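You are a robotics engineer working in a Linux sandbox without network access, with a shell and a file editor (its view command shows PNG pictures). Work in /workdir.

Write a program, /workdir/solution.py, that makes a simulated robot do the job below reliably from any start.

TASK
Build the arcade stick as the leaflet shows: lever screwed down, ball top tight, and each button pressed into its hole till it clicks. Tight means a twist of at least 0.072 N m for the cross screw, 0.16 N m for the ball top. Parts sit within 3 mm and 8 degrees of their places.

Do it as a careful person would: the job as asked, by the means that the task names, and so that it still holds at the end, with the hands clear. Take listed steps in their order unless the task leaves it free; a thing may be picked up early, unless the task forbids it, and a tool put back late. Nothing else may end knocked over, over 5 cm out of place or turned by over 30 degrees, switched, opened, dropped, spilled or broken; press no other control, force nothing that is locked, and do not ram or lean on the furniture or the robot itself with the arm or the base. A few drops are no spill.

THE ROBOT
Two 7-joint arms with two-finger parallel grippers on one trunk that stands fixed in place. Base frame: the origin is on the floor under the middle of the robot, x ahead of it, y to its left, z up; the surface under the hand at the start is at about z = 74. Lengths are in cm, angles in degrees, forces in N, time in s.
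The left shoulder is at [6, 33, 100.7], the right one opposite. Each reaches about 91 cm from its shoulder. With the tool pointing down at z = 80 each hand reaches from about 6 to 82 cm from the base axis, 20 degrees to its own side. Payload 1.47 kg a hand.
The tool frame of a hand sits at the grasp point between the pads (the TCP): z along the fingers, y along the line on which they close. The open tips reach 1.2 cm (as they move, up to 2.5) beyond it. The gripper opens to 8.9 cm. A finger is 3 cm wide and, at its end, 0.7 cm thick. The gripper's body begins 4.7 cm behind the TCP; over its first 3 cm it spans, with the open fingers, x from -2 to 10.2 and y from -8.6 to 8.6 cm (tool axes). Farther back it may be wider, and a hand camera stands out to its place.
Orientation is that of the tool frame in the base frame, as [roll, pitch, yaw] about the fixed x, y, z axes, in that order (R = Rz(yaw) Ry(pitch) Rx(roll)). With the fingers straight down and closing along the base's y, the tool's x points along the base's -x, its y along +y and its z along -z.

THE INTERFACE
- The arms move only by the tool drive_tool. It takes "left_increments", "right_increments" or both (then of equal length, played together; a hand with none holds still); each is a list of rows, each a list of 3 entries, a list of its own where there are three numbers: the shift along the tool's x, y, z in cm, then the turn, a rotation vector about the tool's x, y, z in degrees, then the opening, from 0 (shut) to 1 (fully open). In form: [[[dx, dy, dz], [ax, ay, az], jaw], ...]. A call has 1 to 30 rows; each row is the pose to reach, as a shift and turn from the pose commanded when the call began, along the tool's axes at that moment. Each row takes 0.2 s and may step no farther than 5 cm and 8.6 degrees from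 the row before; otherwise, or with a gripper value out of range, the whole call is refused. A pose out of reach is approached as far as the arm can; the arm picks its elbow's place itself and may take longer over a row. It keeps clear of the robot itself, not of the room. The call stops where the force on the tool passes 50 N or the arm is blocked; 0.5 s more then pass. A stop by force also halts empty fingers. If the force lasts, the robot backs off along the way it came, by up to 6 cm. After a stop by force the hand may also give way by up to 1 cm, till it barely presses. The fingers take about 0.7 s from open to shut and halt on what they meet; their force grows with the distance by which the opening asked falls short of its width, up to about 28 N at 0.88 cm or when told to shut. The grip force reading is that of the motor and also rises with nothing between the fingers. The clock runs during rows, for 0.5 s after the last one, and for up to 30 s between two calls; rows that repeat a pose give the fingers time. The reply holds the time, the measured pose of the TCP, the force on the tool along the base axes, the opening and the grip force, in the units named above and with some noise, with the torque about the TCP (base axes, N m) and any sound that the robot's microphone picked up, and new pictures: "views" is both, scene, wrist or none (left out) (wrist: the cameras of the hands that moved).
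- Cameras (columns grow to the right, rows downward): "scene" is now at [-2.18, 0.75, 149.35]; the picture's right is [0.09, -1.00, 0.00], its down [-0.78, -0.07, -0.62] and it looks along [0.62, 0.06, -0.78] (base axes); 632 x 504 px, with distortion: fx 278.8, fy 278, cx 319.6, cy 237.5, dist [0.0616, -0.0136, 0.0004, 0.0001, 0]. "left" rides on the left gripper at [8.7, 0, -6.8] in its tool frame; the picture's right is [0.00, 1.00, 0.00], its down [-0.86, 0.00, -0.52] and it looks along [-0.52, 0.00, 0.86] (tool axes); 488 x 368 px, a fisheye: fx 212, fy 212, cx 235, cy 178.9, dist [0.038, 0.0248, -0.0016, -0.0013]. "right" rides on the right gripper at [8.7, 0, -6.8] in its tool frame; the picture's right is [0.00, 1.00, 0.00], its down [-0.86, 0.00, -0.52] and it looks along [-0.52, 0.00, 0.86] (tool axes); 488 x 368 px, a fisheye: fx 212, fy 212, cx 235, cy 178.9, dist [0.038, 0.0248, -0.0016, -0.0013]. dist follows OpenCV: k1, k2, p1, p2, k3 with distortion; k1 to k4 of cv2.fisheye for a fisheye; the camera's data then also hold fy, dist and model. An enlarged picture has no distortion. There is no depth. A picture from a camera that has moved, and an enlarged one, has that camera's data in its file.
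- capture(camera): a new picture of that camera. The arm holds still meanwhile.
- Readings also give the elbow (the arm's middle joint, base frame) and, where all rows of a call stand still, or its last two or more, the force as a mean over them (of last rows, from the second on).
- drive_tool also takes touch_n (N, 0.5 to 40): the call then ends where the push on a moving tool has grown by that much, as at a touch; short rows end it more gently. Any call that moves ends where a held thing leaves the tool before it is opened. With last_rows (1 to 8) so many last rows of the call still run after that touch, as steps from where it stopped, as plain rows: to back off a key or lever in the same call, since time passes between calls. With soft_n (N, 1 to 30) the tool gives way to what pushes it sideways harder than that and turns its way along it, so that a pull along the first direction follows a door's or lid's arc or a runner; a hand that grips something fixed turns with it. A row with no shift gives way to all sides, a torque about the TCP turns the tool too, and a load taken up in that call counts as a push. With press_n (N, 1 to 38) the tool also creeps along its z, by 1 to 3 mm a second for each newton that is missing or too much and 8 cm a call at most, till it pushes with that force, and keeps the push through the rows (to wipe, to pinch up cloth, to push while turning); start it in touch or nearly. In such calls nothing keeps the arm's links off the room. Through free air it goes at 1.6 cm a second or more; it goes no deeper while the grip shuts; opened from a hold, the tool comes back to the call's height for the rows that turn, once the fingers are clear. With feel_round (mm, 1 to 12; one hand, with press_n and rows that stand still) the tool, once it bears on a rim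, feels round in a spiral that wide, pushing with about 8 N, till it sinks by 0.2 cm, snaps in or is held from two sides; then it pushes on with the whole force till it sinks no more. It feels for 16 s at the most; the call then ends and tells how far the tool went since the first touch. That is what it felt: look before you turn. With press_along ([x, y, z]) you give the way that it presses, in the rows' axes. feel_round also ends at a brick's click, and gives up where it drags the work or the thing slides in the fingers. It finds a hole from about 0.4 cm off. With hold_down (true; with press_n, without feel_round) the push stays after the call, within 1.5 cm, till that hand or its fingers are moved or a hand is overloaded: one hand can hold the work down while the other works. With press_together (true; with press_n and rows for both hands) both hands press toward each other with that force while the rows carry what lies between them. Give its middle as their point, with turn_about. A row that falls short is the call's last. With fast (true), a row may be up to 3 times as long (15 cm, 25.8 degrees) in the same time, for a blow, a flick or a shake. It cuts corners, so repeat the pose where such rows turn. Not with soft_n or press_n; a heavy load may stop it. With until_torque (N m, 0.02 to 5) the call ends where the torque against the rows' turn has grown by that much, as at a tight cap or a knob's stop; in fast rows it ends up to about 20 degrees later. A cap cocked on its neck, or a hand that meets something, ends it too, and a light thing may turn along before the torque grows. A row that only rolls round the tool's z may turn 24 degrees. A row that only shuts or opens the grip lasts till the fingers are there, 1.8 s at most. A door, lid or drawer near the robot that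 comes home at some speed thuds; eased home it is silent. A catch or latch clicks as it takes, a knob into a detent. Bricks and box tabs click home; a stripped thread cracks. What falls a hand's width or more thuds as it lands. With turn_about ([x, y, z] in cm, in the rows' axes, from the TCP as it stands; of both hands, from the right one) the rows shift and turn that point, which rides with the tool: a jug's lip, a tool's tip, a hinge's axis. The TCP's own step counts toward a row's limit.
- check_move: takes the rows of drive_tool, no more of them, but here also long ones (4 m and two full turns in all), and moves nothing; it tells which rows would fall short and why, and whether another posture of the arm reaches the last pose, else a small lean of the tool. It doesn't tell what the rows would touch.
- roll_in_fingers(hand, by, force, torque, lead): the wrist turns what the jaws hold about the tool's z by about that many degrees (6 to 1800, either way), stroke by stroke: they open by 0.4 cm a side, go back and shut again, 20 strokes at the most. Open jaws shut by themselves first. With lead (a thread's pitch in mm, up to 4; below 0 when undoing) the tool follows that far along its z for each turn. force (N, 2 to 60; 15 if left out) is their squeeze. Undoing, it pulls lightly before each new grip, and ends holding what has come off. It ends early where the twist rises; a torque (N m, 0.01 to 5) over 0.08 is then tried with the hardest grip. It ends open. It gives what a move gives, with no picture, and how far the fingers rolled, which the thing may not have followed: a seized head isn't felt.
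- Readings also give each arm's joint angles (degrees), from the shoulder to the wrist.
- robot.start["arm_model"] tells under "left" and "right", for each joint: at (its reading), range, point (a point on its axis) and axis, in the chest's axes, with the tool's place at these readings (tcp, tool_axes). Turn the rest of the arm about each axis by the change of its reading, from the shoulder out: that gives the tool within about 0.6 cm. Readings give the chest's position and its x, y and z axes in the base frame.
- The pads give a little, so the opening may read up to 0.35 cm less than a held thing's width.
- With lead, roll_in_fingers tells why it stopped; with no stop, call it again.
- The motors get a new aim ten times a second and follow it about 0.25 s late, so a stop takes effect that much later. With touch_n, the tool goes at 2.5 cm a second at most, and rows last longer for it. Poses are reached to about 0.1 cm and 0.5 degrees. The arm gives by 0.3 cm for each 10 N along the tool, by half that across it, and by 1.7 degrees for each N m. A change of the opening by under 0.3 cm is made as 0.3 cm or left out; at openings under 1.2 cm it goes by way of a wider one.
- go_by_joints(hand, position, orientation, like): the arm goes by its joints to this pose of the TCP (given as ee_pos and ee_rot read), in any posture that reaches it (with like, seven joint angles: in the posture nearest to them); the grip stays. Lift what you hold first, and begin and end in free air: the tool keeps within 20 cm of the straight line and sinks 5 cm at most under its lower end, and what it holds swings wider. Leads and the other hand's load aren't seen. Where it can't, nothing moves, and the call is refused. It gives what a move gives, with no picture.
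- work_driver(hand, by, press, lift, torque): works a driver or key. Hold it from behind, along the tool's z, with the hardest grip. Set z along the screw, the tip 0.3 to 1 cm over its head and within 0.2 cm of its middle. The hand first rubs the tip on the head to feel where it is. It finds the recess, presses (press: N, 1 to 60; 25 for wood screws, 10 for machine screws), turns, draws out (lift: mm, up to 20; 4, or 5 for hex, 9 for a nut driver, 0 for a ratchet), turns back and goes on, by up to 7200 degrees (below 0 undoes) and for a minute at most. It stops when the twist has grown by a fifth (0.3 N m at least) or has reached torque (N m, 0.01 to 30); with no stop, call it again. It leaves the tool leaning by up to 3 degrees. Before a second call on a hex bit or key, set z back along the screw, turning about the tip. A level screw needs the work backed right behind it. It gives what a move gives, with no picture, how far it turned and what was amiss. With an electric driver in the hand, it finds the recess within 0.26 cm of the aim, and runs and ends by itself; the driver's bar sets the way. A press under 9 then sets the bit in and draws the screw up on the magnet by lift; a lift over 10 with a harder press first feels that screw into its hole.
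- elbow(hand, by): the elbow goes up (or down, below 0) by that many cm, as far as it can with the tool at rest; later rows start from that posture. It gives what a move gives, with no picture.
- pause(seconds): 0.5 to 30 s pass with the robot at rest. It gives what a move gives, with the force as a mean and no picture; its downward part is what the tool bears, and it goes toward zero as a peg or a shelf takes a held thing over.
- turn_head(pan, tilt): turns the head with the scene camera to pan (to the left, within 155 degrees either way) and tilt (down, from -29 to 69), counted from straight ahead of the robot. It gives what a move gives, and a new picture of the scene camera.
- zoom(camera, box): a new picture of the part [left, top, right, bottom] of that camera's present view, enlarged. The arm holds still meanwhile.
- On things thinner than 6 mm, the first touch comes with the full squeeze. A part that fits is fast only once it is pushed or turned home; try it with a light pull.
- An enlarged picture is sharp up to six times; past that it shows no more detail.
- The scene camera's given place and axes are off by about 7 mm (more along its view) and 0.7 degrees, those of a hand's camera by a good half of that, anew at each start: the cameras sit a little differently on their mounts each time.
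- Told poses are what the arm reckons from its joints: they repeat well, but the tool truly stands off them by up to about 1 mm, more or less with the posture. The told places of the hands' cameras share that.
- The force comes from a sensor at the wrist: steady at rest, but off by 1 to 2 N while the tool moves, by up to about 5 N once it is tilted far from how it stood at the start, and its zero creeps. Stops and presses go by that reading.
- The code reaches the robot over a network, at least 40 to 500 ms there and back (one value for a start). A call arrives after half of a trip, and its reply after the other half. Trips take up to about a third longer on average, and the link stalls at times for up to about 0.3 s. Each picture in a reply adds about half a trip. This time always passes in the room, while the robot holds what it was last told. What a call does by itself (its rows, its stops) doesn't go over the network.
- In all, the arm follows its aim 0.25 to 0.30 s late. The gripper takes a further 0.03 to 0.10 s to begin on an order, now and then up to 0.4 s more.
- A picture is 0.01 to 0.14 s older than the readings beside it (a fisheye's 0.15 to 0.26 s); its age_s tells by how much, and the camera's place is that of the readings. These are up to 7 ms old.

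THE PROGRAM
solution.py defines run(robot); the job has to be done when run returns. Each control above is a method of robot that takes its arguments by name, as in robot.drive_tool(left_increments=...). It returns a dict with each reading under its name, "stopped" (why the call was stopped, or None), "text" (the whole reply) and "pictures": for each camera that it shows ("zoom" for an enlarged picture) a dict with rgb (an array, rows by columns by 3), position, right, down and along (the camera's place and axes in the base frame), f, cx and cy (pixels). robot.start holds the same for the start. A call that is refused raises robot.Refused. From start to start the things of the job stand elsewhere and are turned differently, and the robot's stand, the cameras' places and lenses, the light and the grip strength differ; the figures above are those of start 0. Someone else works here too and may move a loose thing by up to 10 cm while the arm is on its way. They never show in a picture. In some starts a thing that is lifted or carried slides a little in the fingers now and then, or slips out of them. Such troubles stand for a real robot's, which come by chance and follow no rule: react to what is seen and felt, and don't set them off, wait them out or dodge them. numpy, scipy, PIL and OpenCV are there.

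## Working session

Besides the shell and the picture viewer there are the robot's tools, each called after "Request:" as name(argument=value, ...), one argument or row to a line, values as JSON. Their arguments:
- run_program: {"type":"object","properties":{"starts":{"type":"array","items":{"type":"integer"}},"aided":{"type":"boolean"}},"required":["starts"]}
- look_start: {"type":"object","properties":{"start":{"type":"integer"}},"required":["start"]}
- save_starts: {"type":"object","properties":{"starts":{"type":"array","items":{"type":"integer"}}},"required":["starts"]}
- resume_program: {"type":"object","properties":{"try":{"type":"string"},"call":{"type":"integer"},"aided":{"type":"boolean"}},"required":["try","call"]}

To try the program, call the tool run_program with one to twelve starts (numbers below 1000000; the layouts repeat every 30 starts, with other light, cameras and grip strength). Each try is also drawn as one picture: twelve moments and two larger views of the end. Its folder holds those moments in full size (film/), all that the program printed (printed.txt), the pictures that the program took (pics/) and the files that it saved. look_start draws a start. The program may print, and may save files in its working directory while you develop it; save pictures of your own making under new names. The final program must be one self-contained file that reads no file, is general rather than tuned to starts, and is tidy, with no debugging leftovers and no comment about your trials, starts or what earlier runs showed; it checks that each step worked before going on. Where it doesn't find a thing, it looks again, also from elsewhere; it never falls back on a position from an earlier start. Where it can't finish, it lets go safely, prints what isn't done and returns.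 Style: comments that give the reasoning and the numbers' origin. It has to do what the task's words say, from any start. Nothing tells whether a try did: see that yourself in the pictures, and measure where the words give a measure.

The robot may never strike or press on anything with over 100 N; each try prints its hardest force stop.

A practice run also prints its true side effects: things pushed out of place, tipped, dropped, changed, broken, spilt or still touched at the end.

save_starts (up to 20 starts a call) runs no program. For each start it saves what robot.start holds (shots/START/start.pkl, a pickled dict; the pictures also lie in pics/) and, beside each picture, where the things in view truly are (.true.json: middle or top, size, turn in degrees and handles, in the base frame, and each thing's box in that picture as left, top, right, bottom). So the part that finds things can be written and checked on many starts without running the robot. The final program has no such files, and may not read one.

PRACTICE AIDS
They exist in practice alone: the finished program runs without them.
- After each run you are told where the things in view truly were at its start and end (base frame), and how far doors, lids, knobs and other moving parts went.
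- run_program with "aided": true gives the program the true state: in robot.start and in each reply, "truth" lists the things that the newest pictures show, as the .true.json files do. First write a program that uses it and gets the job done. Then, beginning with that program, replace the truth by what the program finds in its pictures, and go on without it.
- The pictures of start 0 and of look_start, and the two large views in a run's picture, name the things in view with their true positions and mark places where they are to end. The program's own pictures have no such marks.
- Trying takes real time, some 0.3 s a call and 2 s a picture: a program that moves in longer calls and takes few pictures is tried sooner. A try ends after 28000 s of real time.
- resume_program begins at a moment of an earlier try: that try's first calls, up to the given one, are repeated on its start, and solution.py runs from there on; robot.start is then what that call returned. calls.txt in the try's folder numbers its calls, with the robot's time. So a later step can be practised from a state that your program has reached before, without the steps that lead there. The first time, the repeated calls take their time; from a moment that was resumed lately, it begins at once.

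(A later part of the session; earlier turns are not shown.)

```bash
cd /workdir/dev && cat p6_handling.py
```

```text
# ---------------------------------------------------------------- taking, carrying and setting down

class Grip:
    """A way to take a part: its `point` comes to lie at `hold` in the tool frame.

    The fingers come down from `rise` above, `opening` apart, and should then read `width`. The tool
    may have any of `facings` (counted from the part's x, each at its cost) and of `leans`. For a `low`
    part the fingertips have to stand on what it lies on.
    """

    def __init__(self, point, hold, opening, width, facings, leans=(0,), rise=4.0, costs=0.0, low=False):
        self.point, self.hold = np.array(point, float), np.array(hold, float)
        self.opening, self.width, self.facings, self.leans = opening, width, facings, leans
        self.rise, self.costs, self.low = rise, costs, low

    def poses(self, origin, axes, lean):
        tools = np.array([tool_axes(bearing(axes[:, 1]) - 90 + facing, lean) for facing in self.facings])
        return origin + axes @ self.point - tools @ self.hold, tools

    def snug(self):
        """This grip for a tight corner: the angles come in finer steps, and the fingers pass the part by only 0.35."""
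        facings = np.add.outer(self.facings, (-5, 0, 5)).ravel()
        opening = self.opening if self.low else self.width + 0.7        # a screw that lies askew needs it all
        return Grip(self.point, self.hold, opening, self.width, facings, range(min(self.leans), max(self.leans) + 1, 5),
                    self.rise, np.repeat(self.costs + np.zeros(len(self.facings)), 3), self.low)


ALL_ROUND = range(0, 360, 15)
FAR_LEANS = (0, 15, 30, 45, 60)     # each 15 degrees add about 5 cm of reach
# Round parts are held near the pads' lowest corner, so that a leaning hand still brings them far down.
RIM_HOLD = (-0.6, 0, 1.7)
# A screw is held by its head in that very corner, where its shank can swing clear of the pads.
HEAD_HOLD = (-1.12, 0, 2.09)


def button_grip(name, leans):
    flange = 2 * BUTTON_HOLES[name][1] + 0.3
    return Grip(2.62 * UP, RIM_HOLD, flange + 1.3, flange, ALL_ROUND, leans)


# The grips by which things can be put into their places (the red end of the driver's bar would hide its bit) ...
FITTING_GRIPS = {
    'lever': Grip(2.35 * UP, tip_reach(PLATE_WIDTH) * UP, 5.8, PLATE_WIDTH, (90, 270), rise=6.5),
    'driver': Grip(19.6 * UP, (0, 0, 0), 6.2, DRIVER_SIDE, (90, 270), rise=8.5, costs=np.array([0, 3])),
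    'washer': Grip(-0.1 * UP, RIM_HOLD, 5.0, 3.7, ALL_ROUND, (0, 10, 20, 30)),
    'ball': Grip((0, 0, 0), 1.5 * UP, 5.0, 3.36, ALL_ROUND, rise=4.5),
    **{name: Grip(0.15 * UP, HEAD_HOLD, 2.2, 0.88, (0,), low=True) for name in SCREWS},
    **{name: button_grip(name, (0, 10, 20, 30, 40)) for name in BUTTON_HOLES}}
# ... and the freer ones by which they can be fetched to where those are possible.
ASKEW = np.arange(-45, 46, 15)
MOVING_GRIPS = {
    'lever': Grip(5.6 * UP, (-0.4, 0, 1.8), 2.6, 0.9, ALL_ROUND, FAR_LEANS),
    'washer': FITTING_GRIPS['washer'],
    'ball': Grip((0, 0, 0), (-0.2, 0, 1.9), 5.0, 3.36, ALL_ROUND, FAR_LEANS, rise=4.5),
    **{name: Grip(0.15 * UP, HEAD_HOLD, 2.4, 0.88, np.r_[ASKEW, ASKEW + 180], FAR_LEANS,
                  costs=np.tile(np.abs(ASKEW) / 30, 2), low=True) for name in SCREWS},
    **{name: button_grip(name, FAR_LEANS) for name in BUTTON_HOLES}}
# A button that has rolled up against something can only be taken by its ends.
END_TO_END = Grip(BUTTON_HEIGHT / 2 * UP, (-0.8, 0, 1.7), 4.4, BUTTON_HEIGHT, (90, 270), (-20, *FAR_LEANS))
# So can a screw that lies along a wall. In either corner of the pads, the fingers pass it by only 0.3.
WALL_GRIPS = [Grip(-0.49 * UP, (x, 0, 2.14), 3.0, 1.8, np.r_[ASKEW[2:5] + 90, ASKEW[2:5] - 90],
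                   costs=np.tile([1, 0, 1], 2), low=True) for x in (-1.2, 1.2)]
WALL_GRIPS += [Grip(0.15 * UP, (x, 0, 2.09), 2.4, 0.88, np.r_[ASKEW, ASKEW + 180], low=True) for x in (-1.2, 1.2)]


def turning_grip(name, tilt):
    """A grip across the plane in which a part is tilted, so that leaning the hand turns the part up."""
    if name == 'ball':
        point, width = 0, FITTING_GRIPS[name].width
    elif name in SCREWS:
        point, width = -1.2, 0.47       # by the shank
    elif tilt == 180:
        point, width = 0.85, 2 * BUTTON_HOLES[name][1] - 0.05     # by the body, above the flange
    else:
        point, width = 2.62, FITTING_GRIPS[name].width
    # Beyond these leans the camera or the wrist comes down on the table.
    return Grip(point * UP, (0, 0, 2.2 if name in SCREWS else 1.9), width + 1.6, width, (0, 180), range(-40, 61, 5))


def grip_for(bench, name, grips):
    """The grip from this table, unless the part lies so that it needs another."""
    grip, (origin, axes) = grips[name], bench.pose(name)
    tilt = KINDS[name].nearest_rest(axes)
    if name != 'ball' and tilt not in (0, 80):
        return turning_grip(name, tilt)
    height = (origin + axes @ grip.point - bench.floor(origin))[2]
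    if (name == 'washer' or name in BUTTON_HOLES) and height < 0.9:
        return Grip(grip.point, (tip_reach(grip.width) - height) * UP, grip.opening, grip.width, ALL_ROUND, low=True)
    return grip


def merits(hand, positions, tools, width, rise, load=NOTHING, skip=()):
    """How good each of these working poses is, with the way down to it; minus infinity if it can't be had."""
    # The fingertips may be meant to touch down, so the pose itself is judged 0.45 higher.
    clear = np.minimum(hand.rate(positions + 0.45 * UP, tools, width, skip=skip),
                       hand.rate(positions + rise * UP, tools, width, load, skip) - 0.5)
    away = (positions - hand.arm.shoulder)[:, :2]
    outward = (unit(away) * unit(tools[:, :2, 0])).sum(1)
    stretch = np.maximum(np.linalg.norm(away, axis=1) - 55, 0)
    # Leaning outward by over 20 degrees takes the wrist through its straight posture, where it may flip.
    flip = np.maximum((unit(away) * tools[:, :2, 2]).sum(1) - 0.35, 0)
    flat = np.maximum(tools[:, 2, 2] + 0.7, 0)      # beyond 45 degrees the wrist comes low
    return np.where(clear > 0.3, np.minimum(clear, 1.5) + 0.3 * outward - 0.02 * stretch - 3 * flip - 5 * flat, -np.inf)


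class Targets:
    """Poses at any of which a part may be let go, coming down from `rise` above; each may have a bonus."""

    def __init__(self, origins, axes, rise, bonus=0.0):
        self.origins, self.axes, self.rise, self.bonus = np.broadcast_to(origins, (len(axes), 3)), axes, rise, bonus

    def merits(self, hand, held):
        return self.bonus + merits(hand, *held.tool_poses(self.origins, self.axes), held.grip.opening, self.rise,
                                   held.spheres(), [held.name])

    def approach(self, hand):
        """Carries the held part over the best of the poses, and returns that."""
        merit = self.merits(hand, hand.held)
        for k in np.argsort(-merit)[:12]:
            if merit[k] > -np.inf and hand.travel(*hand.held.tool_poses(self.origins[k] + self.rise * UP, self.axes[k]), self.rise):
                return self.origins[k], self.axes[k]
        raise Failed(f'the {hand.held.name} cannot be carried to its place')


def best_way(bench, name, grip, targets):
    """The grip with the hand, lean and facing by which a part is best taken to a target; None if there is none."""
    origin, axes = bench.pose(name)
    best, way = -np.inf, None
    for hand in bench.hands:
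        for lean in grip.leans:
            positions, tools = grip.poses(origin, axes, lean)
            taking = merits(hand, positions, tools, grip.opening, grip.rise, skip=[name]) - grip.costs - abs(lean) / 40
            for place, tool in bench.gripped:       # if the part is still here, that way has not worked
                taking -= (level_gap(place, origin) < 3) * np.exp(-np.linalg.norm(turn_of(tool.T @ tools), axis=1) / 30)
            # From opposite sides a tilted part is turned in opposite ways; otherwise all facings carry alike.
            for k in np.argsort(-taking)[:2 if len(taking) == 2 else 1]:
                if taking[k] > -np.inf:
                    held = Held(name, grip, (origin - positions[k]) @ tools[k], tools[k].T @ axes, 0)
                    merit = taking[k] + targets.merits(hand, held).max()
                    if merit > best:
                        best, way = merit, (grip, hand, lean, k)
    return way


def close_on(bench, name, grip, hand, lean, k):
    """Looks at a thing once more, comes down round it and shuts the fingers on it."""
    def pose(rise):
        positions, tools = grip.poses(*bench.pose(name), lean)
        return positions[k] + rise * UP, tools[k]

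    bench.gripped.append(pose(0))
    from_above = bench.in_sight(hand.camera.eyes(*pose(grip.rise))[None], name)[0]
    if not from_above and bench.peer(hand, name):
        bench.sight(hand, name)
    hand.opening = grip.opening
    hand.go(*pose(grip.rise), grip.rise)
    if from_above:
        bench.sight(hand, name, focus=pose(-2)[0] if name == 'case' else None)
    hand.move(*pose(grip.rise - 0.5))
    # Heights are known to 0.1, so for a low part the fingers go on till they touch.
    position, tool = pose(-0.15 if grip.low else 0)
    hand.lower(position, tool, slowly=0.5 if grip.low else 0.1, touch_n=3 if grip.low else 5)
    if hand.position[2] - position[2] > 0.45:
        raise Failed(f'the fingers met something on the way down to the {name}')
    if abs(hand.set_opening(0) - grip.width) > 0.33:
        hand.set_opening(grip.opening)
        raise Failed(f'the fingers did not get hold of the {name}')


def lift(bench, name, grip, hand, lean, k):
    origin, axes = bench.pose(name)
    tilt = KINDS[name].nearest_rest(axes)
    if grip.low:        # the fingertips stand on what it lies on, at whatever height the arm reckons that
        origin = origin + (hand.position - grip.poses(origin, axes, lean)[0][k]) * UP
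    if name in BUTTON_HOLES and tilt == 0:      # the pads set a cocked button straight
        straight = tipped(bearing(axes[:, 1]) - 90, 0)
        origin, axes = origin + (axes - straight) @ grip.point, straight
    origin, axes = hand.to_tool(origin), hand.axes.T @ axes
    origin[1] -= (origin + axes @ grip.point)[1]        # the fingers have centred it
    hand.held = Held(name, grip, origin, axes, tilt)
    bench.forget(name)
    if hand.shift(grip.rise * UP, step=0.5, touch_n=15) or abs(hand.width - grip.width) > 0.4:
        let_go(hand, grip.rise)
        raise Failed(f'the {name} did not come up with the hand')
    return hand


def take(bench, name, grip, targets):
    """Takes a part so that it can be carried to one of the targets. Returns the hand; None if there is no way."""
    for _ in range(4):
        way = best_way(bench, name, grip, targets)
        if way is None:
            break
        with contextlib.suppress(NoWay):        # the next choice shuns the pose that could not be got to
            close_on(bench, name, *way)
            return lift(bench, name, *way)
    return None


def let_go(hand, rise):
    """Opens just enough to free the part, and goes straight up."""
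    hand.part_with()
    hand.set_opening(hand.width + 0.9)
    hand.shift(rise * UP, step=1.0)


def resting_places(bench, name, user, tilt, drop=0.0):
    """Targets for a part at this tilt, `drop` above free spots of the table where the hand `user` can take it upright."""
    kind = KINDS[name]
    spots = np.array([(x, y, TABLE + drop) for x in range(36, 67, 3) for y in range(-36, 37, 3)], float)
    # The taller a thing is, the more room the hand needs beside it.
    free = np.min([block.level_distance(spots) - 0.3 * (block.top - TABLE) for block in bench.room.blocks([name])], 0)
    reach = np.linalg.norm((spots - user.arm.shoulder)[:, :2], axis=1)
    bonus = np.where((free > kind.size + 1) & (reach > 33) & (reach < 62), np.minimum(free - kind.size, 7) / 3, -np.inf)
    bonus -= 0.02 * np.abs(reach - 50)
    origins, axes, bonuses = [], [], []
    for _ in range(8):
        spot, outward = spots[bonus.argmax()], bearing(spots[bonus.argmax()] - user.arm.shoulder)
        # A screw is taken facing its head, and the wrist can't face the shoulder.
        for yaw in range(-120, 121, 30) if name in SCREWS else range(0, 360, 30):
            for column, value in zip((origins, axes, bonuses), (*kind.resting(spot, outward + yaw, tilt), bonus.max())):
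                column.append(value)
        bonus[np.linalg.norm(spots - spot, axis=1) < 8] = -np.inf
    return Targets(np.array(origins), np.array(axes), 4.0, np.array(bonuses))


def set_down(bench, hand, targets):
    held = hand.held
    origin, axes = targets.approach(hand)
    position, tool = held.tool_poses(origin - 0.3 * UP, axes)
    hand.lower(position, tool, slowly=1.6 if held.name in SCREWS else 1.0, touch_n=3)
    if hand.position[2] - position[2] > 1.7:
        hand.shift(targets.rise * UP)
        raise Failed(f'the spot for the {held.name} is not free')
    let_go(hand, held.grip.rise)
    bench.put(held.name, origin, axes)


def carry_over(bench, name, grip, targets):
    """Takes a part to one of these resting places. False if there is no way."""
    hand = take(bench, name, grip, targets)
    if hand:
        set_down(bench, hand, targets)
        if name != 'ball' and tilt_of(bench.pose(name)[1]) > 30:     # on its side it may have rolled
            bench.inspect(name, bench.middle(name), span=2.0)
    return hand is not None


def shunt(bench, name, user):
    """Moves a part, as it lies, to a free spot within the upright reach of the hand `user`."""
    tilt = KINDS[name].nearest_rest(bench.pose(name)[1])
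    grips, targets = [grip_for(bench, name, MOVING_GRIPS)], resting_places(bench, name, user, tilt)
    if name in BUTTON_HOLES and tilt == 85:
        grips.append(END_TO_END)
    if name in SCREWS and tilt == 80:
        grips += WALL_GRIPS
    if not any(carry_over(bench, name, grip, targets) for grip in grips + [grip.snug() for grip in grips]):
        raise Failed(f'neither hand can get at the {name}')


def turn_over(bench, name, user, goal):
    """Sets a part down at the tilt `goal`, which may differ from its own by 100 degrees. False if there is no way."""
    origin, axes = bench.pose(name)
    tilt = KINDS[name].nearest_rest(axes)
    # Held by its shank, a screw is too thin to be set right down by a leaning hand.
    targets = resting_places(bench, name, user, goal, drop=1.2 if name in SCREWS else 0)
    # Standing on an end, it can be tipped in any direction.
    for yaw in bearing(origin - user.arm.shoulder) + np.array([0, 40, -40, 80, -80]) if tilt % 180 == 0 else [bearing(axes[:, 2])]:
        bench.put(name, origin, tipped(yaw, tilt_of(axes)))
        if carry_over(bench, name, turning_grip(name, tilt), targets):
            return True
    return False


def fetch(bench, name, targets):
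    """Takes a part by its fitting grip, first turning it up or moving it if need be. Returns the hand."""
    user, needed = bench.nearer_hand(targets.origins[0]), next(iter(KINDS[name].rests), 0)
    for _ in range(7):
        if name != 'ball' or bench.circle_ball():
            tilt = KINDS[name].nearest_rest(bench.pose(name)[1])
            if tilt == needed:
                hand = take(bench, name, grip_for(bench, name, FITTING_GRIPS), targets)
                if hand:
                    return hand
            elif turn_over(bench, name, user, needed if tilt - needed <= 100 else 85):
                continue
        if name not in MOVING_GRIPS:
            break
        shunt(bench, name, user)
    raise Failed(f'the {name} cannot be taken so that it reaches its place')


# ---------------------------------------------------------------- putting one thing into another

class WouldNotGoIn(Failed):
    """A part met something at every try."""


class Mating:
    """How a part goes in: its leading point `tip` is taken `depth` past the mouth, and is in from `enough` on.

    The mouth is looked at with the tip `up` above it and `back` from the camera, clear of the line of sight.
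    The way down ends at a push of `force`. A part that sits firmly in the fingers can then `feel` its way in.
    """

    def __init__(self, tip, depth, enough, up, back, yaws=ALL_ROUND, force=4, feel=False):
        self.tip, self.depth, self.enough, self.force = tip * UP, depth, enough, force
        self.up, self.back, self.yaws, self.feel = up, back, yaws, feel

    def targets(self, mouth, axes):
        return Targets(mouth - self.depth * UP - self.tip, turn(np.outer(self.yaws, UP)) @ axes, self.depth + 2.5)


# Where to try after a miss, along and across the fingers: the cameras are least sure along them.
NUDGES = 0.1 * np.array([(0, 0), (0, 0), (1, 0), (-1, 0), (0, 0.8), (0, -0.8), (2, 0), (-2, 0),
                         (1, 1), (-1, -1), (1, -1), (-1, 1)])


def line_up(bench, hand, mating, mouth, aim):
    """Looks at the held part and at the mouth. Returns the tool's pose that puts the tip into the mouth."""
    held, (point, axes) = hand.held, mouth()
    _, target = mating.targets(point, axes).approach(hand)
    yaw = target @ axes.T
    bench.sight_held(hand)
    position, tool = held.tool_poses(point - mating.tip, target)
    if not hand.travel(position + mating.up * UP - mating.back * heading(bearing(tool[:, 0])), tool):
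        hand.go(position + 2.5 * UP, tool)
    point, axes = aim()
    return held.tool_poses(point - mating.tip, yaw @ axes)


def insert(bench, hand, mating, mouth, aim):
    """Lowers the held part into place. mouth() gives the mouth's pose as it is known, aim() after a new look."""
    for nudge in NUDGES:
        position, tool = line_up(bench, hand, mating, mouth, aim)
        position = position + nudge @ [heading(bearing(tool[:, 0]) + a) for a in (0, 90)]
        hand.move(position + max(hand.position[2] - position[2], 0.6) * UP, tool)
        hand.move(position + 0.45 * UP, tool, step=0.7)
        hand.lower(position - mating.depth * UP, tool, slowly=mating.depth + 0.33, touch_n=mating.force)
        for _ in range(2 * mating.feel):        # twice, for the washer has a shoulder to pass on the shaft
            if -0.5 < position[2] - hand.position[2] <= mating.enough:
                hand.hold(press_n=5, feel_round=4, press_along=(-UP @ hand.axes).tolist())
        if position[2] - hand.position[2] > mating.depth + 0.2:     # the fingers have come down on something
            hand.move(at_height(hand.position, position[2] - mating.depth), step=0.5)
        if position[2] - hand.position[2] > mating.enough:
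            return
        hand.move(at_height(hand.position, position[2] + 2.5))
    raise WouldNotGoIn(f'the {hand.held.name} would not go in')
```

```bash
cd /workdir/dev && cat p4_find.py; cat p2_view.py | sed -n 150,325p; cat /tmp/v.py; cat r.sh
```

```text
# ---------------------------------------------------------------- finding things on the table

class Kind:
    """How one kind of thing looks from above, and what room it takes.

    As it is first found, its frame lies at height `z`. `flat` is its clearest outline, which lies
    in one level plane; `probe` are points in that plane that have its `colour`. It looks the same
    again when turned by `period` degrees (0 for a round thing). Upright it fills `prisms` (x, y, top,
    length, width, radius); carried or tipped over it lies within `spheres` (x, y, z, radius). A loose
    part can lie in each of `rests`, given as {tilt: height of its frame}; the first is how it is needed.
    """

    def __init__(self, solid, z, flat, probe, colour, period, prisms, spheres=NOTHING, rests=()):
        self.solid, self.z, self.flat, self.probe = solid, z, flat, probe[:, 0]
        self.colour, self.period, self.prisms, self.spheres = np.array(colour), period, prisms, np.array(spheres)
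        self.size, self.rests = np.linalg.norm(flat[:, 0, :2], axis=1).max(), dict(rests)
        self.middle = flat[0, 0, 2] * UP
        self.centre = self.spheres[:, :3].mean(0) if len(spheres) else self.middle

    def nearest_rest(self, axes):
        return min(self.rests, key=lambda tilt: abs(tilt - tilt_of(axes)), default=0)

    def resting(self, floor, yaw, tilt):
        """Its pose when it lies on the point `floor`."""
        axes = tipped(yaw, tilt)
        return floor + self.rests[tilt] * UP - axes @ self.centre * [1, 1, 0], axes

    def blocks(self, origin, axes):
        if axes[2, 2] < 0.9:
            centres = origin + self.spheres[:, :3] @ axes.T
            return [Block(centre, centre[2] + radius, radius=radius) for centre, radius in zip(centres, self.spheres[:, 3])]
        return [Block(origin + axes @ [x, y, 0], origin[2] + top, length, width, bearing(axes[:, 0]), radius)
                for x, y, top, length, width, radius in self.prisms]


def ring(z, radius, count=24):
    return circle(z * UP, radius, count=count)


def button_kind(name, colour):
    hole = BUTTON_HOLES[name][1]
    flat = np.vstack([ring(3.0, hole + 0.145), ring(3.0, hole - 0.25)])
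    return Kind(button_solid(hole), TABLE, flat, ring(3.0, 0.6, 8), colour, 0,
                [(0, 0, BUTTON_HEIGHT, 0, 0, hole + FLANGE_BEYOND)], [(0, 0, z, hole + 0.2) for z in (1.0, 2.2)],
                {0: 0, 85: hole - 0.05, 180: BUTTON_HEIGHT})


def wooden_kind(length, width, top, colour, extras):
    flat = rectangle(top * UP, length, width, np.eye(3), 16)
    probe = rectangle(top * UP, length - 1.5, width - 1.2, np.eye(3), 4)
    return Kind(Solid(lines=flat), TABLE, flat, probe, colour, 180, [(0, 0, top, length, width, 0)] + extras)


# Colours are logarithms of ratios to the table's: brightness, red over green, blue over green.
BUTTON_COLOURS = dict(white=(0.45, 0.02, -0.02), grey=(-0.1, 0, 0), red=(-0.45, 1.05, 0.02),
                      yellow=(0, 0.16, -1.1), green=(-0.3, -0.6, -0.5), blue=(-0.25, -0.4, 0.5),
                      orange=(-0.15, 0.55, -0.72), pink=(0.24, 0.42, 0.17))
BLOCK_HEIGHT, RACK_HEIGHT, RACK_PEGS = 7.0, 1.6, (-6, -1.4)
SCREWS = ('first screw', 'second screw')
KINDS = {
    'case': Kind(case_solid(), CASE_TOP, case_solid().lines[::2], circle(SQUARE_HOLE, 4.5, count=8), (0.38, 0.04, -0.2),
                 360, [(0, 0, 0, CASE_LENGTH, CASE_WIDTH, 0)]),
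    'driver': Kind(driver_solid(DRIVER_TOP, DRIVER_CROSS, DRIVER_SIDES, DRIVER_CHIN), DRIVER_TIP,
                   np.vstack([DRIVER_TOP, DRIVER_CROSS]), ring(21.8, 1.3, 8), (-0.42, -0.63, -0.43), 90,
                   [(0, 0, DRIVER_LENGTH, DRIVER_SIDE, DRIVER_SIDE, 0), (0, 0, 11, 1.2, 6.8, 0)],
                   [(0, 0, z, 0.6) for z in (0.5, 2, 3.5, 5, 6.5)] + [(0, 0, 8.5, 1.6), (0, 0, 11.5, 3.5), (0, 0, 15, 3)]),
    'block': wooden_kind(10.5, 7, BLOCK_HEIGHT, (-0.16, 0.18, -0.35), []),
    'rack': wooden_kind(16, 5, RACK_HEIGHT, (-0.05, 0.15, -0.22), [(x, 0, 3.3, 0, 0, 0.5) for x in RACK_PEGS]),
    'washer': Kind(WASHER, WASHER_TOP, ring(0, WASHER_RADIUS), ring(0, 1.2, 8), (-0.75, 0, 0), 0,
                   [(0, 0, 0, 0, 0, WASHER_RADIUS)], [(*point, 0.6) for point in ring(-0.1, 1.35, 8)[:, 0]], {0: 0.2}),
    'lever': Kind(LEVER, TABLE, np.vstack([PLATE_OUTLINE, ring(PLATE_TOP, 0.9, 16)]), ring(PLATE_TOP, 0.7, 8),
                  (-0.65, 0, 0), 180, [(0, 0, PLATE_TOP, PLATE_WIDTH, PLATE_LENGTH, 0), (0, 0, LEVER_HEIGHT, 0, 0, 0.5)],
                  [(0, 0, 1.7, 2.5), (0, 0, 6.4, 1.1)] + [(x, y, 3.1, 1.4) for x in (-1.2, 1.2) for y in (-3.4, 3.4)],
                  {0: 0}),
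    **{name: button_kind(name, colour) for name, colour in BUTTON_COLOURS.items()},
    'ball': Kind(Ball, TABLE + 1.66, ring(0, BALL_RADIUS + 0.05), ring(0, 1.1, 8), (-0.62, 1.2, 0.04), 0,
                 [(0, 0, BALL_RADIUS, 0, 0, BALL_RADIUS)], [(0, 0, 0, BALL_RADIUS)], dict.fromkeys(range(0, 181, 5), 1.66)),
    **{name: Kind(SCREW, TABLE + 0.45, ring(-0.48, 1.0), ring(0, 0.1), (0, 0, 0), 360,
                  [(0, 0, 0.45, 0, 0, HEAD_RADIUS)], [(0, 0, 0.1, 0.55), (0, 0, -0.9, 0.55)], {80: 0.45, 180: 0.42})
       for name in SCREWS}}


def tints(view):
    """Each pixel's colour against the table's, which fills most of any wide view."""
    logs = np.log(view.rgb + 10)
    red, green, blue = np.moveaxis(logs - np.median(logs[::8, ::8], (0, 1)), 2, 0)
    return np.dstack([(red + green + blue) / 3, red - green, blue - green]).astype(np.float32)


def likeness(tint, colour):
    """How well tints match a colour, from 0 to 1. Gloss takes up to two fifths off a colour's strength."""
    spread = np.r_[0.18, 0.1, 0.1] + 0.25 * np.abs([min(colour[0], 0), colour[1], colour[2]])
    return np.exp(-0.5 * (((tint - colour) / spread) ** 2).sum(-1)).astype(np.float32)


def uncovered(view, blocks, margin):
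    """A picture that is 1 where none of these blocks, grown by `margin`, is in the way, else 0."""
    free = np.ones(view.rgb.shape[:2], np.float32)
    for block in blocks:
        out = circle(np.zeros(3), 1.0, count=16)[:, 0, :2]
        rim = block.centre[:2] + (np.sign(out) * block.half + out * (block.radius + margin)) @ block.axes.T
        corners = np.vstack([np.c_[rim, np.full(len(rim), TABLE)], np.c_[rim + block.lean, np.full(len(rim), block.top + margin)]])
        if ((corners - view.eye) @ view.axes[:, 2]).min() > 1:
            cv2.fillConvexPoly(free, cv2.convexHull(view.project(corners).astype(np.int32)), 0)
    return free


# The part of the table that the arms can work on.
WORK_LOW, WORK_HIGH = np.array([24.0, -68.0]), np.array([98.0, 68.0])


def level_grid(view, z, grain, low, high):
    """Points of a level plane, between `low` and `high`, as far as the view may show them."""
    rows, columns = view.rgb.shape[:2]
    corners = view.on_plane([(0, 0), (columns, 0), (0, rows), (columns, rows)], z)[:, :2]
    low, high = np.maximum(low, corners.min(0)), np.minimum(high, corners.max(0))
    x, y = np.meshgrid(*(np.arange(a, b, grain) for a, b in zip(low, high)), indexing='ij')
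    return np.dstack([x, y, np.full_like(x, z)])


def sweep(view, kind, others, low, high):
    """Slides and turns a kind's flat outline over a view. Returns the three best poses, as (origin, axes)."""
    grain = 0.15 if kind.size < 3 else 0.3
    points = level_grid(view, kind.z + kind.flat[0, 0, 2], grain, low - kind.size, high + kind.size)
    if min(points.shape[:2]) < 8:
        return []
    pixels = view.project(points)
    free = view.colours(pixels, uncovered(view, others, 0)) * view.shows(pixels)
    border = math.ceil(kind.size / grain) + 1
    edges = np.pad(edge_maps(view.colours(pixels), 1.0) * free, ((0, 0), (border, border), (border, border)))
    alike = np.pad(likeness(view.colours(pixels, tints(view)), kind.colour) * free, border)
    rows, columns = free.shape

    def mean_at(images, offsets):
        starts = np.round(offsets[:, :2] / grain).astype(int) + border
        return sum(image[r:r + rows, c:c + columns] for image, (r, c) in zip(images, starts)) / len(starts)

    yaws = np.arange(0, max(kind.period, 1), 2 * math.degrees(grain / kind.size))
    best, best_yaw = np.zeros(free.shape), np.zeros(free.shape)
    for yaw in yaws:
        axes = turn(yaw * UP)
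        flat = kind.flat @ axes.T
        ways = np.round(np.arctan2(-flat[:, 1, 1], flat[:, 1, 0]) * EDGE_WAYS / np.pi).astype(int) % EDGE_WAYS
        score = mean_at([edges[way] for way in ways], flat[:, 0]) * np.sqrt(mean_at([alike] * len(kind.probe), kind.probe @ axes.T))
        best_yaw[score > best] = yaw
        best = np.maximum(best, score)
    best *= ((points[..., :2] >= low) & (points[..., :2] <= high)).all(-1)
    poses = []
    while len(poses) < 3 and best.max() > 0.08:
        peak = np.unravel_index(best.argmax(), best.shape)
        poses.append((at_height(points[peak], kind.z), turn(best_yaw[peak] * UP)))
        best[np.linalg.norm(points - points[peak], axis=2) < 2.5] = 0
    return poses


def sightings(views, kind, others, low=WORK_LOW, high=WORK_HIGH):
    """Where the views may show a thing of this kind: (score, origin, axes), best first."""
    found = []
    for view in views:
        tint = tints(view)
        for origin, axes in sweep(view, kind, others, low, high):
            turns = (-4, -2, -1, 0, 1, 2, 4) if kind.period else (0,)
            score, origin, axes = search(view, kind.solid, [(origin, turn(a * UP) @ axes) for a in turns], 0.6, 0.1)
            origin, axes, share = settle([view], kind.solid, origin, axes, 0.2 * LEVEL, [UP] if kind.period else [], (0.15,))
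            colours = view.colours(view.project(origin + kind.probe @ axes.T)[None], tint)
            found.append((score * share * math.sqrt(likeness(colours, kind.colour).mean()), origin, axes))
    return sorted(found, key=lambda item: -item[0])


# The leaflet is an A3 sheet that leans back by 27 degrees. Its frame lies in the middle of its lower edge.
LEAFLET_AXES = turn([63, 0, 0])
LEAFLET = Solid(lines=rectangle(14.85 * LEAFLET_AXES[:, 1], 42, 29.7, LEAFLET_AXES, 24), rising=-1)


class LeafletBlock(Block):
    """The room that the leaflet takes: its front leans back, and its stand reaches 20 behind the lower edge."""

    def __init__(self, origin, axes, margin):
        self.slope = LEAFLET_AXES[1:, 1]
        super().__init__(origin + 10 * axes[:, 1], TABLE + 29.7 * self.slope[1], 42, 20, bearing(axes[:, 0]), margin)
        self.lean = 29.7 * self.slope[0] * axes[:2, 1]

    def distance(self, points):
        along, behind = np.moveaxis((points[..., :2] - self.centre[:2]) @ self.axes, -1, 0)
        ahead = (points[..., 2] - TABLE) * self.slope[0] - (behind + self.half[1]) * self.slope[1]
        return np.maximum(super().distance(points),
                          np.hypot(np.maximum(ahead, 0), np.maximum(np.abs(along) - self.half[0], 0)) - self.radius)


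def find_leaflet(overview, views):
    """The leaflet's pose: roughly from the head camera, which sees all of it, then from the hands' views."""
    poses = [(np.array([x, y, TABLE]), turn(yaw * UP))
             for x in range(72, 100, 8) for y in range(-40, 41, 8) for yaw in range(-120, -59, 3)]
    _, origin, axes = search(overview, LEAFLET, poses, 4, 0.4)
    origin, axes, _ = settle([overview], LEAFLET, origin, axes, LEVEL, [2 * UP], (0.8, 0.4))
    poses = [(origin, turn(a * UP) @ axes) for a in (-1, 0, 1)]
    _, place, turned = max((search(view, LEAFLET, poses, 3, 0.15) for view in views), key=lambda item: item[0])
    # The hands see its lower edge only, which tells how far off it stands but not how far to the side.
    return settle(views, LEAFLET, origin + (place - origin) @ axes[:, 1] * axes[:, 1], turned,
                  2 * LEVEL, [2 * UP], (2.5, 1.0, 0.5))[:2]


def specks(views, kind, blocks, floor, near):
    """Places where a thing of this kind, however it lies, may stand out from a bare level surface.

    The clearest come first, and among them those close to any of the places `near`.
    """
    found, size = [], 1.0 if kind.solid is SCREW else 2.5
    for view in views:
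        points = level_grid(view, floor + 0.35 * size, 0.1 * size, WORK_LOW, WORK_HIGH)
        if min(points.shape[:2]) < 30:
            continue
        pixels = view.project(points)
        tint = view.colours(pixels, tints(view))
        free = view.colours(pixels, uncovered(view, blocks, 0.45)) * view.shows(pixels, 6)
        # A median over three times the size keeps shadows and edges, and wipes the thing out.
        plain = (cv2.medianBlur(np.clip(128 + 100 * tint, 0, 255).astype(np.uint8), 31).astype(np.float32) - 128) / 100
        odd = np.abs(tint - plain)[..., 0] if kind.solid is SCREW else np.linalg.norm(tint - plain, axis=2)
        alike = 1 if kind.solid is SCREW else likeness(tint, kind.colour)      # a screw only mirrors other things
        strength = cv2.GaussianBlur(odd * alike * free, (0, 0), 3.5)
        bare = (odd * alike < 0.1) & ((np.abs(tint) < [0.5, 0.08, 0.08]).all(2) | (floor > TABLE))
        round_about = np.round(circle(np.zeros(3), 16, count=16)[:, 0, :2]).astype(int)
        for peak in np.argwhere((strength == ndimage.maximum_filter(strength, 15)) & (strength > 0.03)):
            rows, columns = np.clip(peak + round_about, 0, np.array(free.shape) - 1).T
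            line = strength[rows, columns].reshape(2, -1).min(0).max()     # an edge goes on to both sides
            merit, place = (strength[tuple(peak)] - line) * bare[rows, columns].mean() ** (2 / size), points[tuple(peak)]
            if merit > 0.06 / size and not behind_hand(view, place + ring(0, size, 8)[:, 0]).any():
                found.append((merit / (10 + min((level_gap(place, other) for other in near), default=0)), place))
    return [place for _, place in sorted(found, key=lambda item: -item[0])]


def screw_matches(view, poses):
    """For each pose of a screw, how well its silhouette matches a close view, and its origin where that is best.

    A screw mirrors the table, so its edges are faint; but it is full of fine detail, and the table has none.
    """
    place = poses[0][0]
    scale, light = view.scale(place), np.log(view.rgb.mean(2) + 25)
    fine, coarse = (cv2.GaussianBlur(light, (0, 0), size * scale) for size in (0.02, 0.06))
    detail = cv2.GaussianBlur(np.abs(fine - coarse), (0, 0), 0.05 * scale)
    shrink = 25 / scale         # 25 pixels to the cm are enough
    busy = cv2.resize(detail / (detail + 0.012), None, fx=shrink, fy=shrink, interpolation=cv2.INTER_AREA)
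    rims = [np.vstack([ring(z, radius + 0.08, 16)[:, 0] for z in (bottom - 0.08, top + 0.08)])
            for bottom, top, radius in SCREW.cylinders]
    for origin, axes in poses:
        middle = origin + axes @ KINDS[SCREWS[0]].centre
        pattern = np.zeros((71, 71), np.float32)
        for rim in rims:
            pixels = 35 + shrink * (view.project(origin + rim @ axes.T) - view.project(middle))
            cv2.fillConvexPoly(pattern, cv2.convexHull(np.round(pixels).astype(np.int32)), 1)
        scores = cv2.matchTemplate(cv2.copyMakeBorder(busy, *[15] * 4, cv2.BORDER_REPLICATE),
                                   cv2.GaussianBlur(pattern, (0, 0), 1), cv2.TM_CCOEFF_NORMED)
        _, score, _, corner = cv2.minMaxLoc(scores)
        yield score, origin + view.on_plane((np.add(corner, 35 - 15) + 0.5) / shrink - 0.5, middle[2]) - middle, axes


def driver_by_cross(view, origin, axes, across):
    """The origin of a held driver that may have slid: where the arms of its cross are lighter than the gaps."""
    star = np.array([(0.55 if angle % 90 else 0.4) * heading(angle) + DRIVER_LENGTH * UP for angle in range(0, 360, 45)])
    places = origin + np.array([aside * across + up * UP for aside in (-0.08, 0, 0.08) for up in np.arange(-2.5, 1.5, 0.03)])
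    red = view.colours(view.project(places[:, None] + star @ axes.T))[..., 0]
    return places[(red[:, ::2].min(1) - red[:, 1::2].max(1)).argmax()]


def ball_axes(looks):
    """How the ball lies, from views of it with its middle in each. If no hole shows, that must be underneath."""
    axes = np.array([tipped(yaw, tilt) for tilt in range(30, 180, 3)
                     for yaw in np.arange(0, 360, 3 / math.sin(math.radians(tilt)))])
    inside, around = (np.einsum('nab,kb->nka', axes, ring(-BALL_FLAT, radius, 8)[:, 0]) for radius in (0.17, 0.55))
    darkness, weights = [], []
    for view, middle in looks:
        dark, light = (np.log(view.colours(view.project(middle + points))[..., 0] + 10) for points in (inside, around))
        darkness.append(np.percentile(light, 25, axis=1) - dark.mean(1))
        # A view counts by how squarely it would face the hole.
        weights.append(np.clip((unit(middle + inside[:, 0] - view.eye) * axes[:, :, 2]).sum(1) - 0.2, 0, 0.5))
    score = (np.array(darkness) * weights).sum(0) / (np.sum(weights, 0) + 0.05)
    return axes[score.argmax()] if score.max() > 0.22 else np.eye(3)      # the hole gives 0.4 or more, gloss under 0.1


def fit(views, shape, guess, spread, reaches):
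    """Moves a shape's parameters till its outline lies on the edges in the views.

    shape(parameters, view) gives the outline; with details=True also which of its points can be seen
    and how the picture changes across them. `spread` is how far each parameter may lie from the
    guess, `reaches` how far (in cm) edges are sought in each round. Returns the parameters and the
    share of the visible outline that lies within a pixel and a half of an edge.
    """
    guess, spread = np.array(guess, float), np.array(spread, float)
    now = guess.copy()
    for reach in (*reaches, None):
        targets, visible = [], 0
        for view in views:
            outline, seen, rising = shape(now, view, details=True)
            seen = seen & view.shows(view.project(outline[:, 0]), 5)
            pixels = 2 if reach is None else max(2.5, reach * view.scale(outline[:, 0].mean(0)))
            found, normals, strength = find_edges(view, outline, pixels, rising)
            keep = seen & (strength > EDGE_FLOOR)
            visible += seen.sum()
            targets.append((view, keep, found[keep], normals[keep], np.minimum(1, strength[keep] / 4),
                            np.full(keep.sum(), max(0.7, pixels / 4))))

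        def misses(parameters):
            return np.concatenate([((view.project(shape(parameters, view)[keep, 0]) - found) * normals).sum(1)
                                   for view, keep, found, normals, _, _ in targets])

        if reach is None:
            return now, float((np.abs(misses(now)) < 1.5).sum() / max(visible, 1))
        trust, usual = (np.concatenate([target[k] for target in targets]) for k in (4, 5))
        miss = misses(now)
        slopes = np.array([(misses(now + step) - miss) / 1e-3 for step in np.diag(spread * 1e-3)]).T
        change = np.zeros(len(now))
        for _ in range(6):
            # Neighbouring points share their errors, so four of them count as one.
            weight = trust / usual ** 2 / (1 + ((miss + slopes @ change) / usual) ** 2) / 4
            change = -np.linalg.solve((slopes.T * weight) @ slopes + np.eye(len(now)),
                                      (slopes.T * weight) @ miss + (now - guess) / spread)
        now = now + change * spread


def meets_box(starts, rays, low, high):
    """Which rays, from their starts on, pass through an axis-aligned box."""
    ends = (np.array([low, high], float)[:, None] - starts) / np.where(np.abs(rays) < 1e-9, 1e-9, rays)
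    return np.maximum(ends.min(0).max(1), 0) < ends.max(0).min(1)


def meets_cylinder(starts, rays, bottom, top, radius):
    """Which rays, from their starts on, pass through a cylinder about z."""
    ends = (np.array([[bottom], [top]]) - starts[:, 2]) / np.where(np.abs(rays[:, 2]) < 1e-9, 1e-9, rays[:, 2])
    speed = (rays[:, :2] ** 2).sum(1) + 1e-12
    nearest = -(starts[:, :2] * rays[:, :2]).sum(1) / speed
    inside = nearest ** 2 - ((starts[:, :2] ** 2).sum(1) - radius ** 2) / speed
    half = np.sqrt(np.maximum(inside, 0))
    return (inside > 0) & (np.maximum(np.maximum(ends.min(0), nearest - half), 0) < np.minimum(ends.max(0), nearest + half))


def behind_hand(view, points):
    """Which points the camera's own fingers and gripper hide, or what they hold."""
    if not view.tool:
        return np.zeros(len(points), bool)
    position, axes, width = view.tool
    starts, rays = (points - position) @ axes, (view.eye - points) @ axes
    pad, tip = width / 2, tip_reach(width)
    hidden = meets_box(starts, rays, (-2.3, -5.3, -20), (2.3, 5.3, -4.5))
    for side in ([1, 1, 1], [1, -1, 1]):
        for low, high in (((-1.6, pad - 0.03, tip - 4.6), (1.6, pad + 0.8, tip + 0.1)),           # pad
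                          ((-0.9, pad, tip - 5.5), (0.9, pad + 1.35, tip - 0.75)),                # rib
                          ((-1.8, pad - 0.25, tip - 10), (1.8, pad + 4.5, tip - 4.4))):           # knuckles
            hidden |= meets_box(starts * side, rays * side, low, high)
    for *centre, radius in view.load:
        hidden |= np.linalg.norm(np.cross(centre - starts, unit(rays)), axis=1) < 0.85 * radius
    return hidden


class Solid:
    """A part made of cylinders about its z (bottom, top, radius) and boxes (low, high corner).

    Its outline consists of the cylinders' sides, any `lines`, sharp `rims` (height, radius) and `rounds`:
    rims (height, radius) that are rounded off by a third number, which is below 0 for a lower edge.
    """

    def __init__(self, cylinders=(), rims=(), boxes=(), lines=np.zeros((0, 2, 3)), rising=0, rounds=()):
        self.cylinders, self.boxes, self.rising, self.rounds = cylinders, boxes, rising, rounds
        self.lines = np.vstack([lines] + [circle(z * UP, r, count=int(np.clip(30 * r, 20, 40))) for z, r in rims])

    def outline(self, origin, axes, view, details=False):
        eye = (view.eye - origin) @ axes
        lines, blunt = [self.lines], [np.zeros(len(self.lines), bool)]
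        for z, radius, corner in self.rounds:
            # A round edge shows only where the line of sight grazes it.
            rim = circle((z - corner) * UP, radius - abs(corner), count=40)
            out, sight = np.cross(rim[:, 1], UP), eye - rim[:, 0]
            slope = np.arctan(-(out * sight).sum(1) / sight[:, 2])[:, None]
            rim[:, 0] += abs(corner) * (np.cos(slope) * out + np.sin(slope) * UP)
            lines.append(rim)
            blunt.append(slope[:, 0] * np.sign(corner) < -0.1)
        for bottom, top, radius in self.cylinders:
            aside = math.degrees(math.acos(min(1, radius / (math.hypot(eye[0], eye[1]) + 1e-9))))
            for side in (-aside, aside):
                foot = radius * heading(bearing(eye) + side)
                lines.append(segment(foot + bottom * UP, foot + top * UP, int(np.clip(5 * (top - bottom) / radius, 2, 12))))
                blunt.append(np.zeros(len(lines[-1]), bool))
        local = np.vstack(lines)
        outline = local @ axes.T
        outline[:, 0] += origin
        if not details:
            return outline
        starts, slack = local[:, 0], 0.015      # so that no face hides its own edges
        hidden = np.concatenate(blunt) | behind_hand(view, outline[:, 0]) | (outline[:, 0, 2] < view.floor)
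        for bottom, top, radius in self.cylinders:
            hidden |= meets_cylinder(starts, eye - starts, bottom + slack, top - slack, radius - slack)
        for low, high in self.boxes:
            hidden |= meets_box(starts, eye - starts, np.add(low, slack), np.subtract(high, slack))
        return outline, ~hidden, self.rising


EDGE_WAYS = 12


def edge_maps(rgb, blur):
    """For each of twelve directions, how clearly the picture has an edge across it (0 to 1)."""
    # Logarithms make an edge count as much in the shade as in the light.
    smooth = cv2.GaussianBlur(np.log(rgb + 25), (0, 0), blur)
    dx, dy = (cv2.Sobel(smooth, cv2.CV_32F, *order, ksize=3) * (blur + 1) / 8 for order in ((1, 0), (0, 1)))
    xx, xy, yy = (dx * dx).mean(2), (dx * dy).mean(2), (dy * dy).mean(2)
    slopes = [np.sqrt(np.maximum(c * c * xx + 2 * c * s * xy + s * s * yy, 0))
              for c, s, _ in (heading(180 * k / EDGE_WAYS).tolist() for k in range(EDGE_WAYS))]
    # The slope along the edge counts against it, so that mere clutter scores low.
    return np.array([np.maximum(slope - 1.5 * along, 0) / (slope + 0.03)
                     for slope, along in zip(slopes, np.roll(slopes, EDGE_WAYS // 2, 0))])


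def trials(view, solid, poses, span, grain, directions=LEVEL):
    """Tries a solid in each pose (origin, axes), shifted by up to `span` along two directions.

    Yields (score, origin, axes) for each pose's best shift. `grain` is the shifts' step in cm.
    """
    scale = view.scale(poses[0][0])
    maps = np.pad(edge_maps(view.rgb, max(1.0, 0.8 * grain * scale)), ((0, 0), (1, 1), (1, 1)))
    steps = np.arange(-round(span / grain), round(span / grain) + 1) * grain
    shifts = np.stack(np.meshgrid(steps, steps), -1).reshape(-1, 2)
    for origin, axes in poses:
        outline, seen, _ = solid.outline(origin, axes, view, details=True)
        if seen.sum() < 12:
            yield 0.0, origin, axes
            continue
        pixels, normals = edge_normals(view, outline[seen])
        way = np.round(np.arctan2(normals[:, 1], normals[:, 0]) * EDGE_WAYS / np.pi).astype(int) % EDGE_WAYS
        moves = np.array([(view.project(outline[seen, 0] + 0.1 * d) - pixels) / 0.1 for d in directions])
        spots = (pixels + np.tensordot(shifts, moves, 1) + 1.5).astype(np.int32)
        scores = maps[way, spots[..., 1].clip(0, maps.shape[1] - 1), spots[..., 0].clip(0, maps.shape[2] - 1)].mean(1)
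        yield float(scores.max()), origin + shifts[scores.argmax()] @ directions, axes


def search(*arguments):
    """The best of the trials."""
    return max(trials(*arguments), key=lambda item: item[0])


def settle(views, solid, origin, axes, shifts, turns, reaches, pivot=np.zeros(3)):
    """Fits a solid's pose. It may move by about each of `shifts`, and turn round its point `pivot` by each of `turns`.

    Returns the origin, the axes and the share of the outline that was found.
    """
    shifts, turns = np.reshape(shifts, (-1, 3)), np.reshape(turns, (-1, 3))

    def pose(amounts):
        turned = turn(amounts[len(shifts):] @ turns) @ axes
        return origin + amounts[:len(shifts)] @ shifts + (axes - turned) @ pivot, turned

    count = len(shifts) + len(turns)
    amounts, share = fit(views, lambda amounts, view, details=False: solid.outline(*pose(amounts), view, details),
                         np.zeros(count), np.ones(count), reaches)
    return (*pose(amounts), share)
import json
from fake import *
st=pickle.load(open('/workdir/runs/044_start237/s03.pkl','rb'))
op,e,m,held=st['hands'][0]; print(e)
def view_of(run,n,e=e,m=m,width=0.87):
    d=json.load(open(f'/workdir/runs/{run}/pics/{n:03d}_zoom.json')); d['rgb']=cv2.imread(f'/workdir/runs/{run}/pics/{n:03d}_zoom.png')[:,:,::-1]
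    v=View(d,e); A=v.told_axes@m[1].T; v.tool=(v.told_eye-A@m[0],A,width); v.load=NOTHING; return v
#!/bin/bash
# run a snippet from stdin with lib loaded
cd /workdir/dev; (echo "from lib import *"; cat) > _snip.py; python3 _snip.py
```

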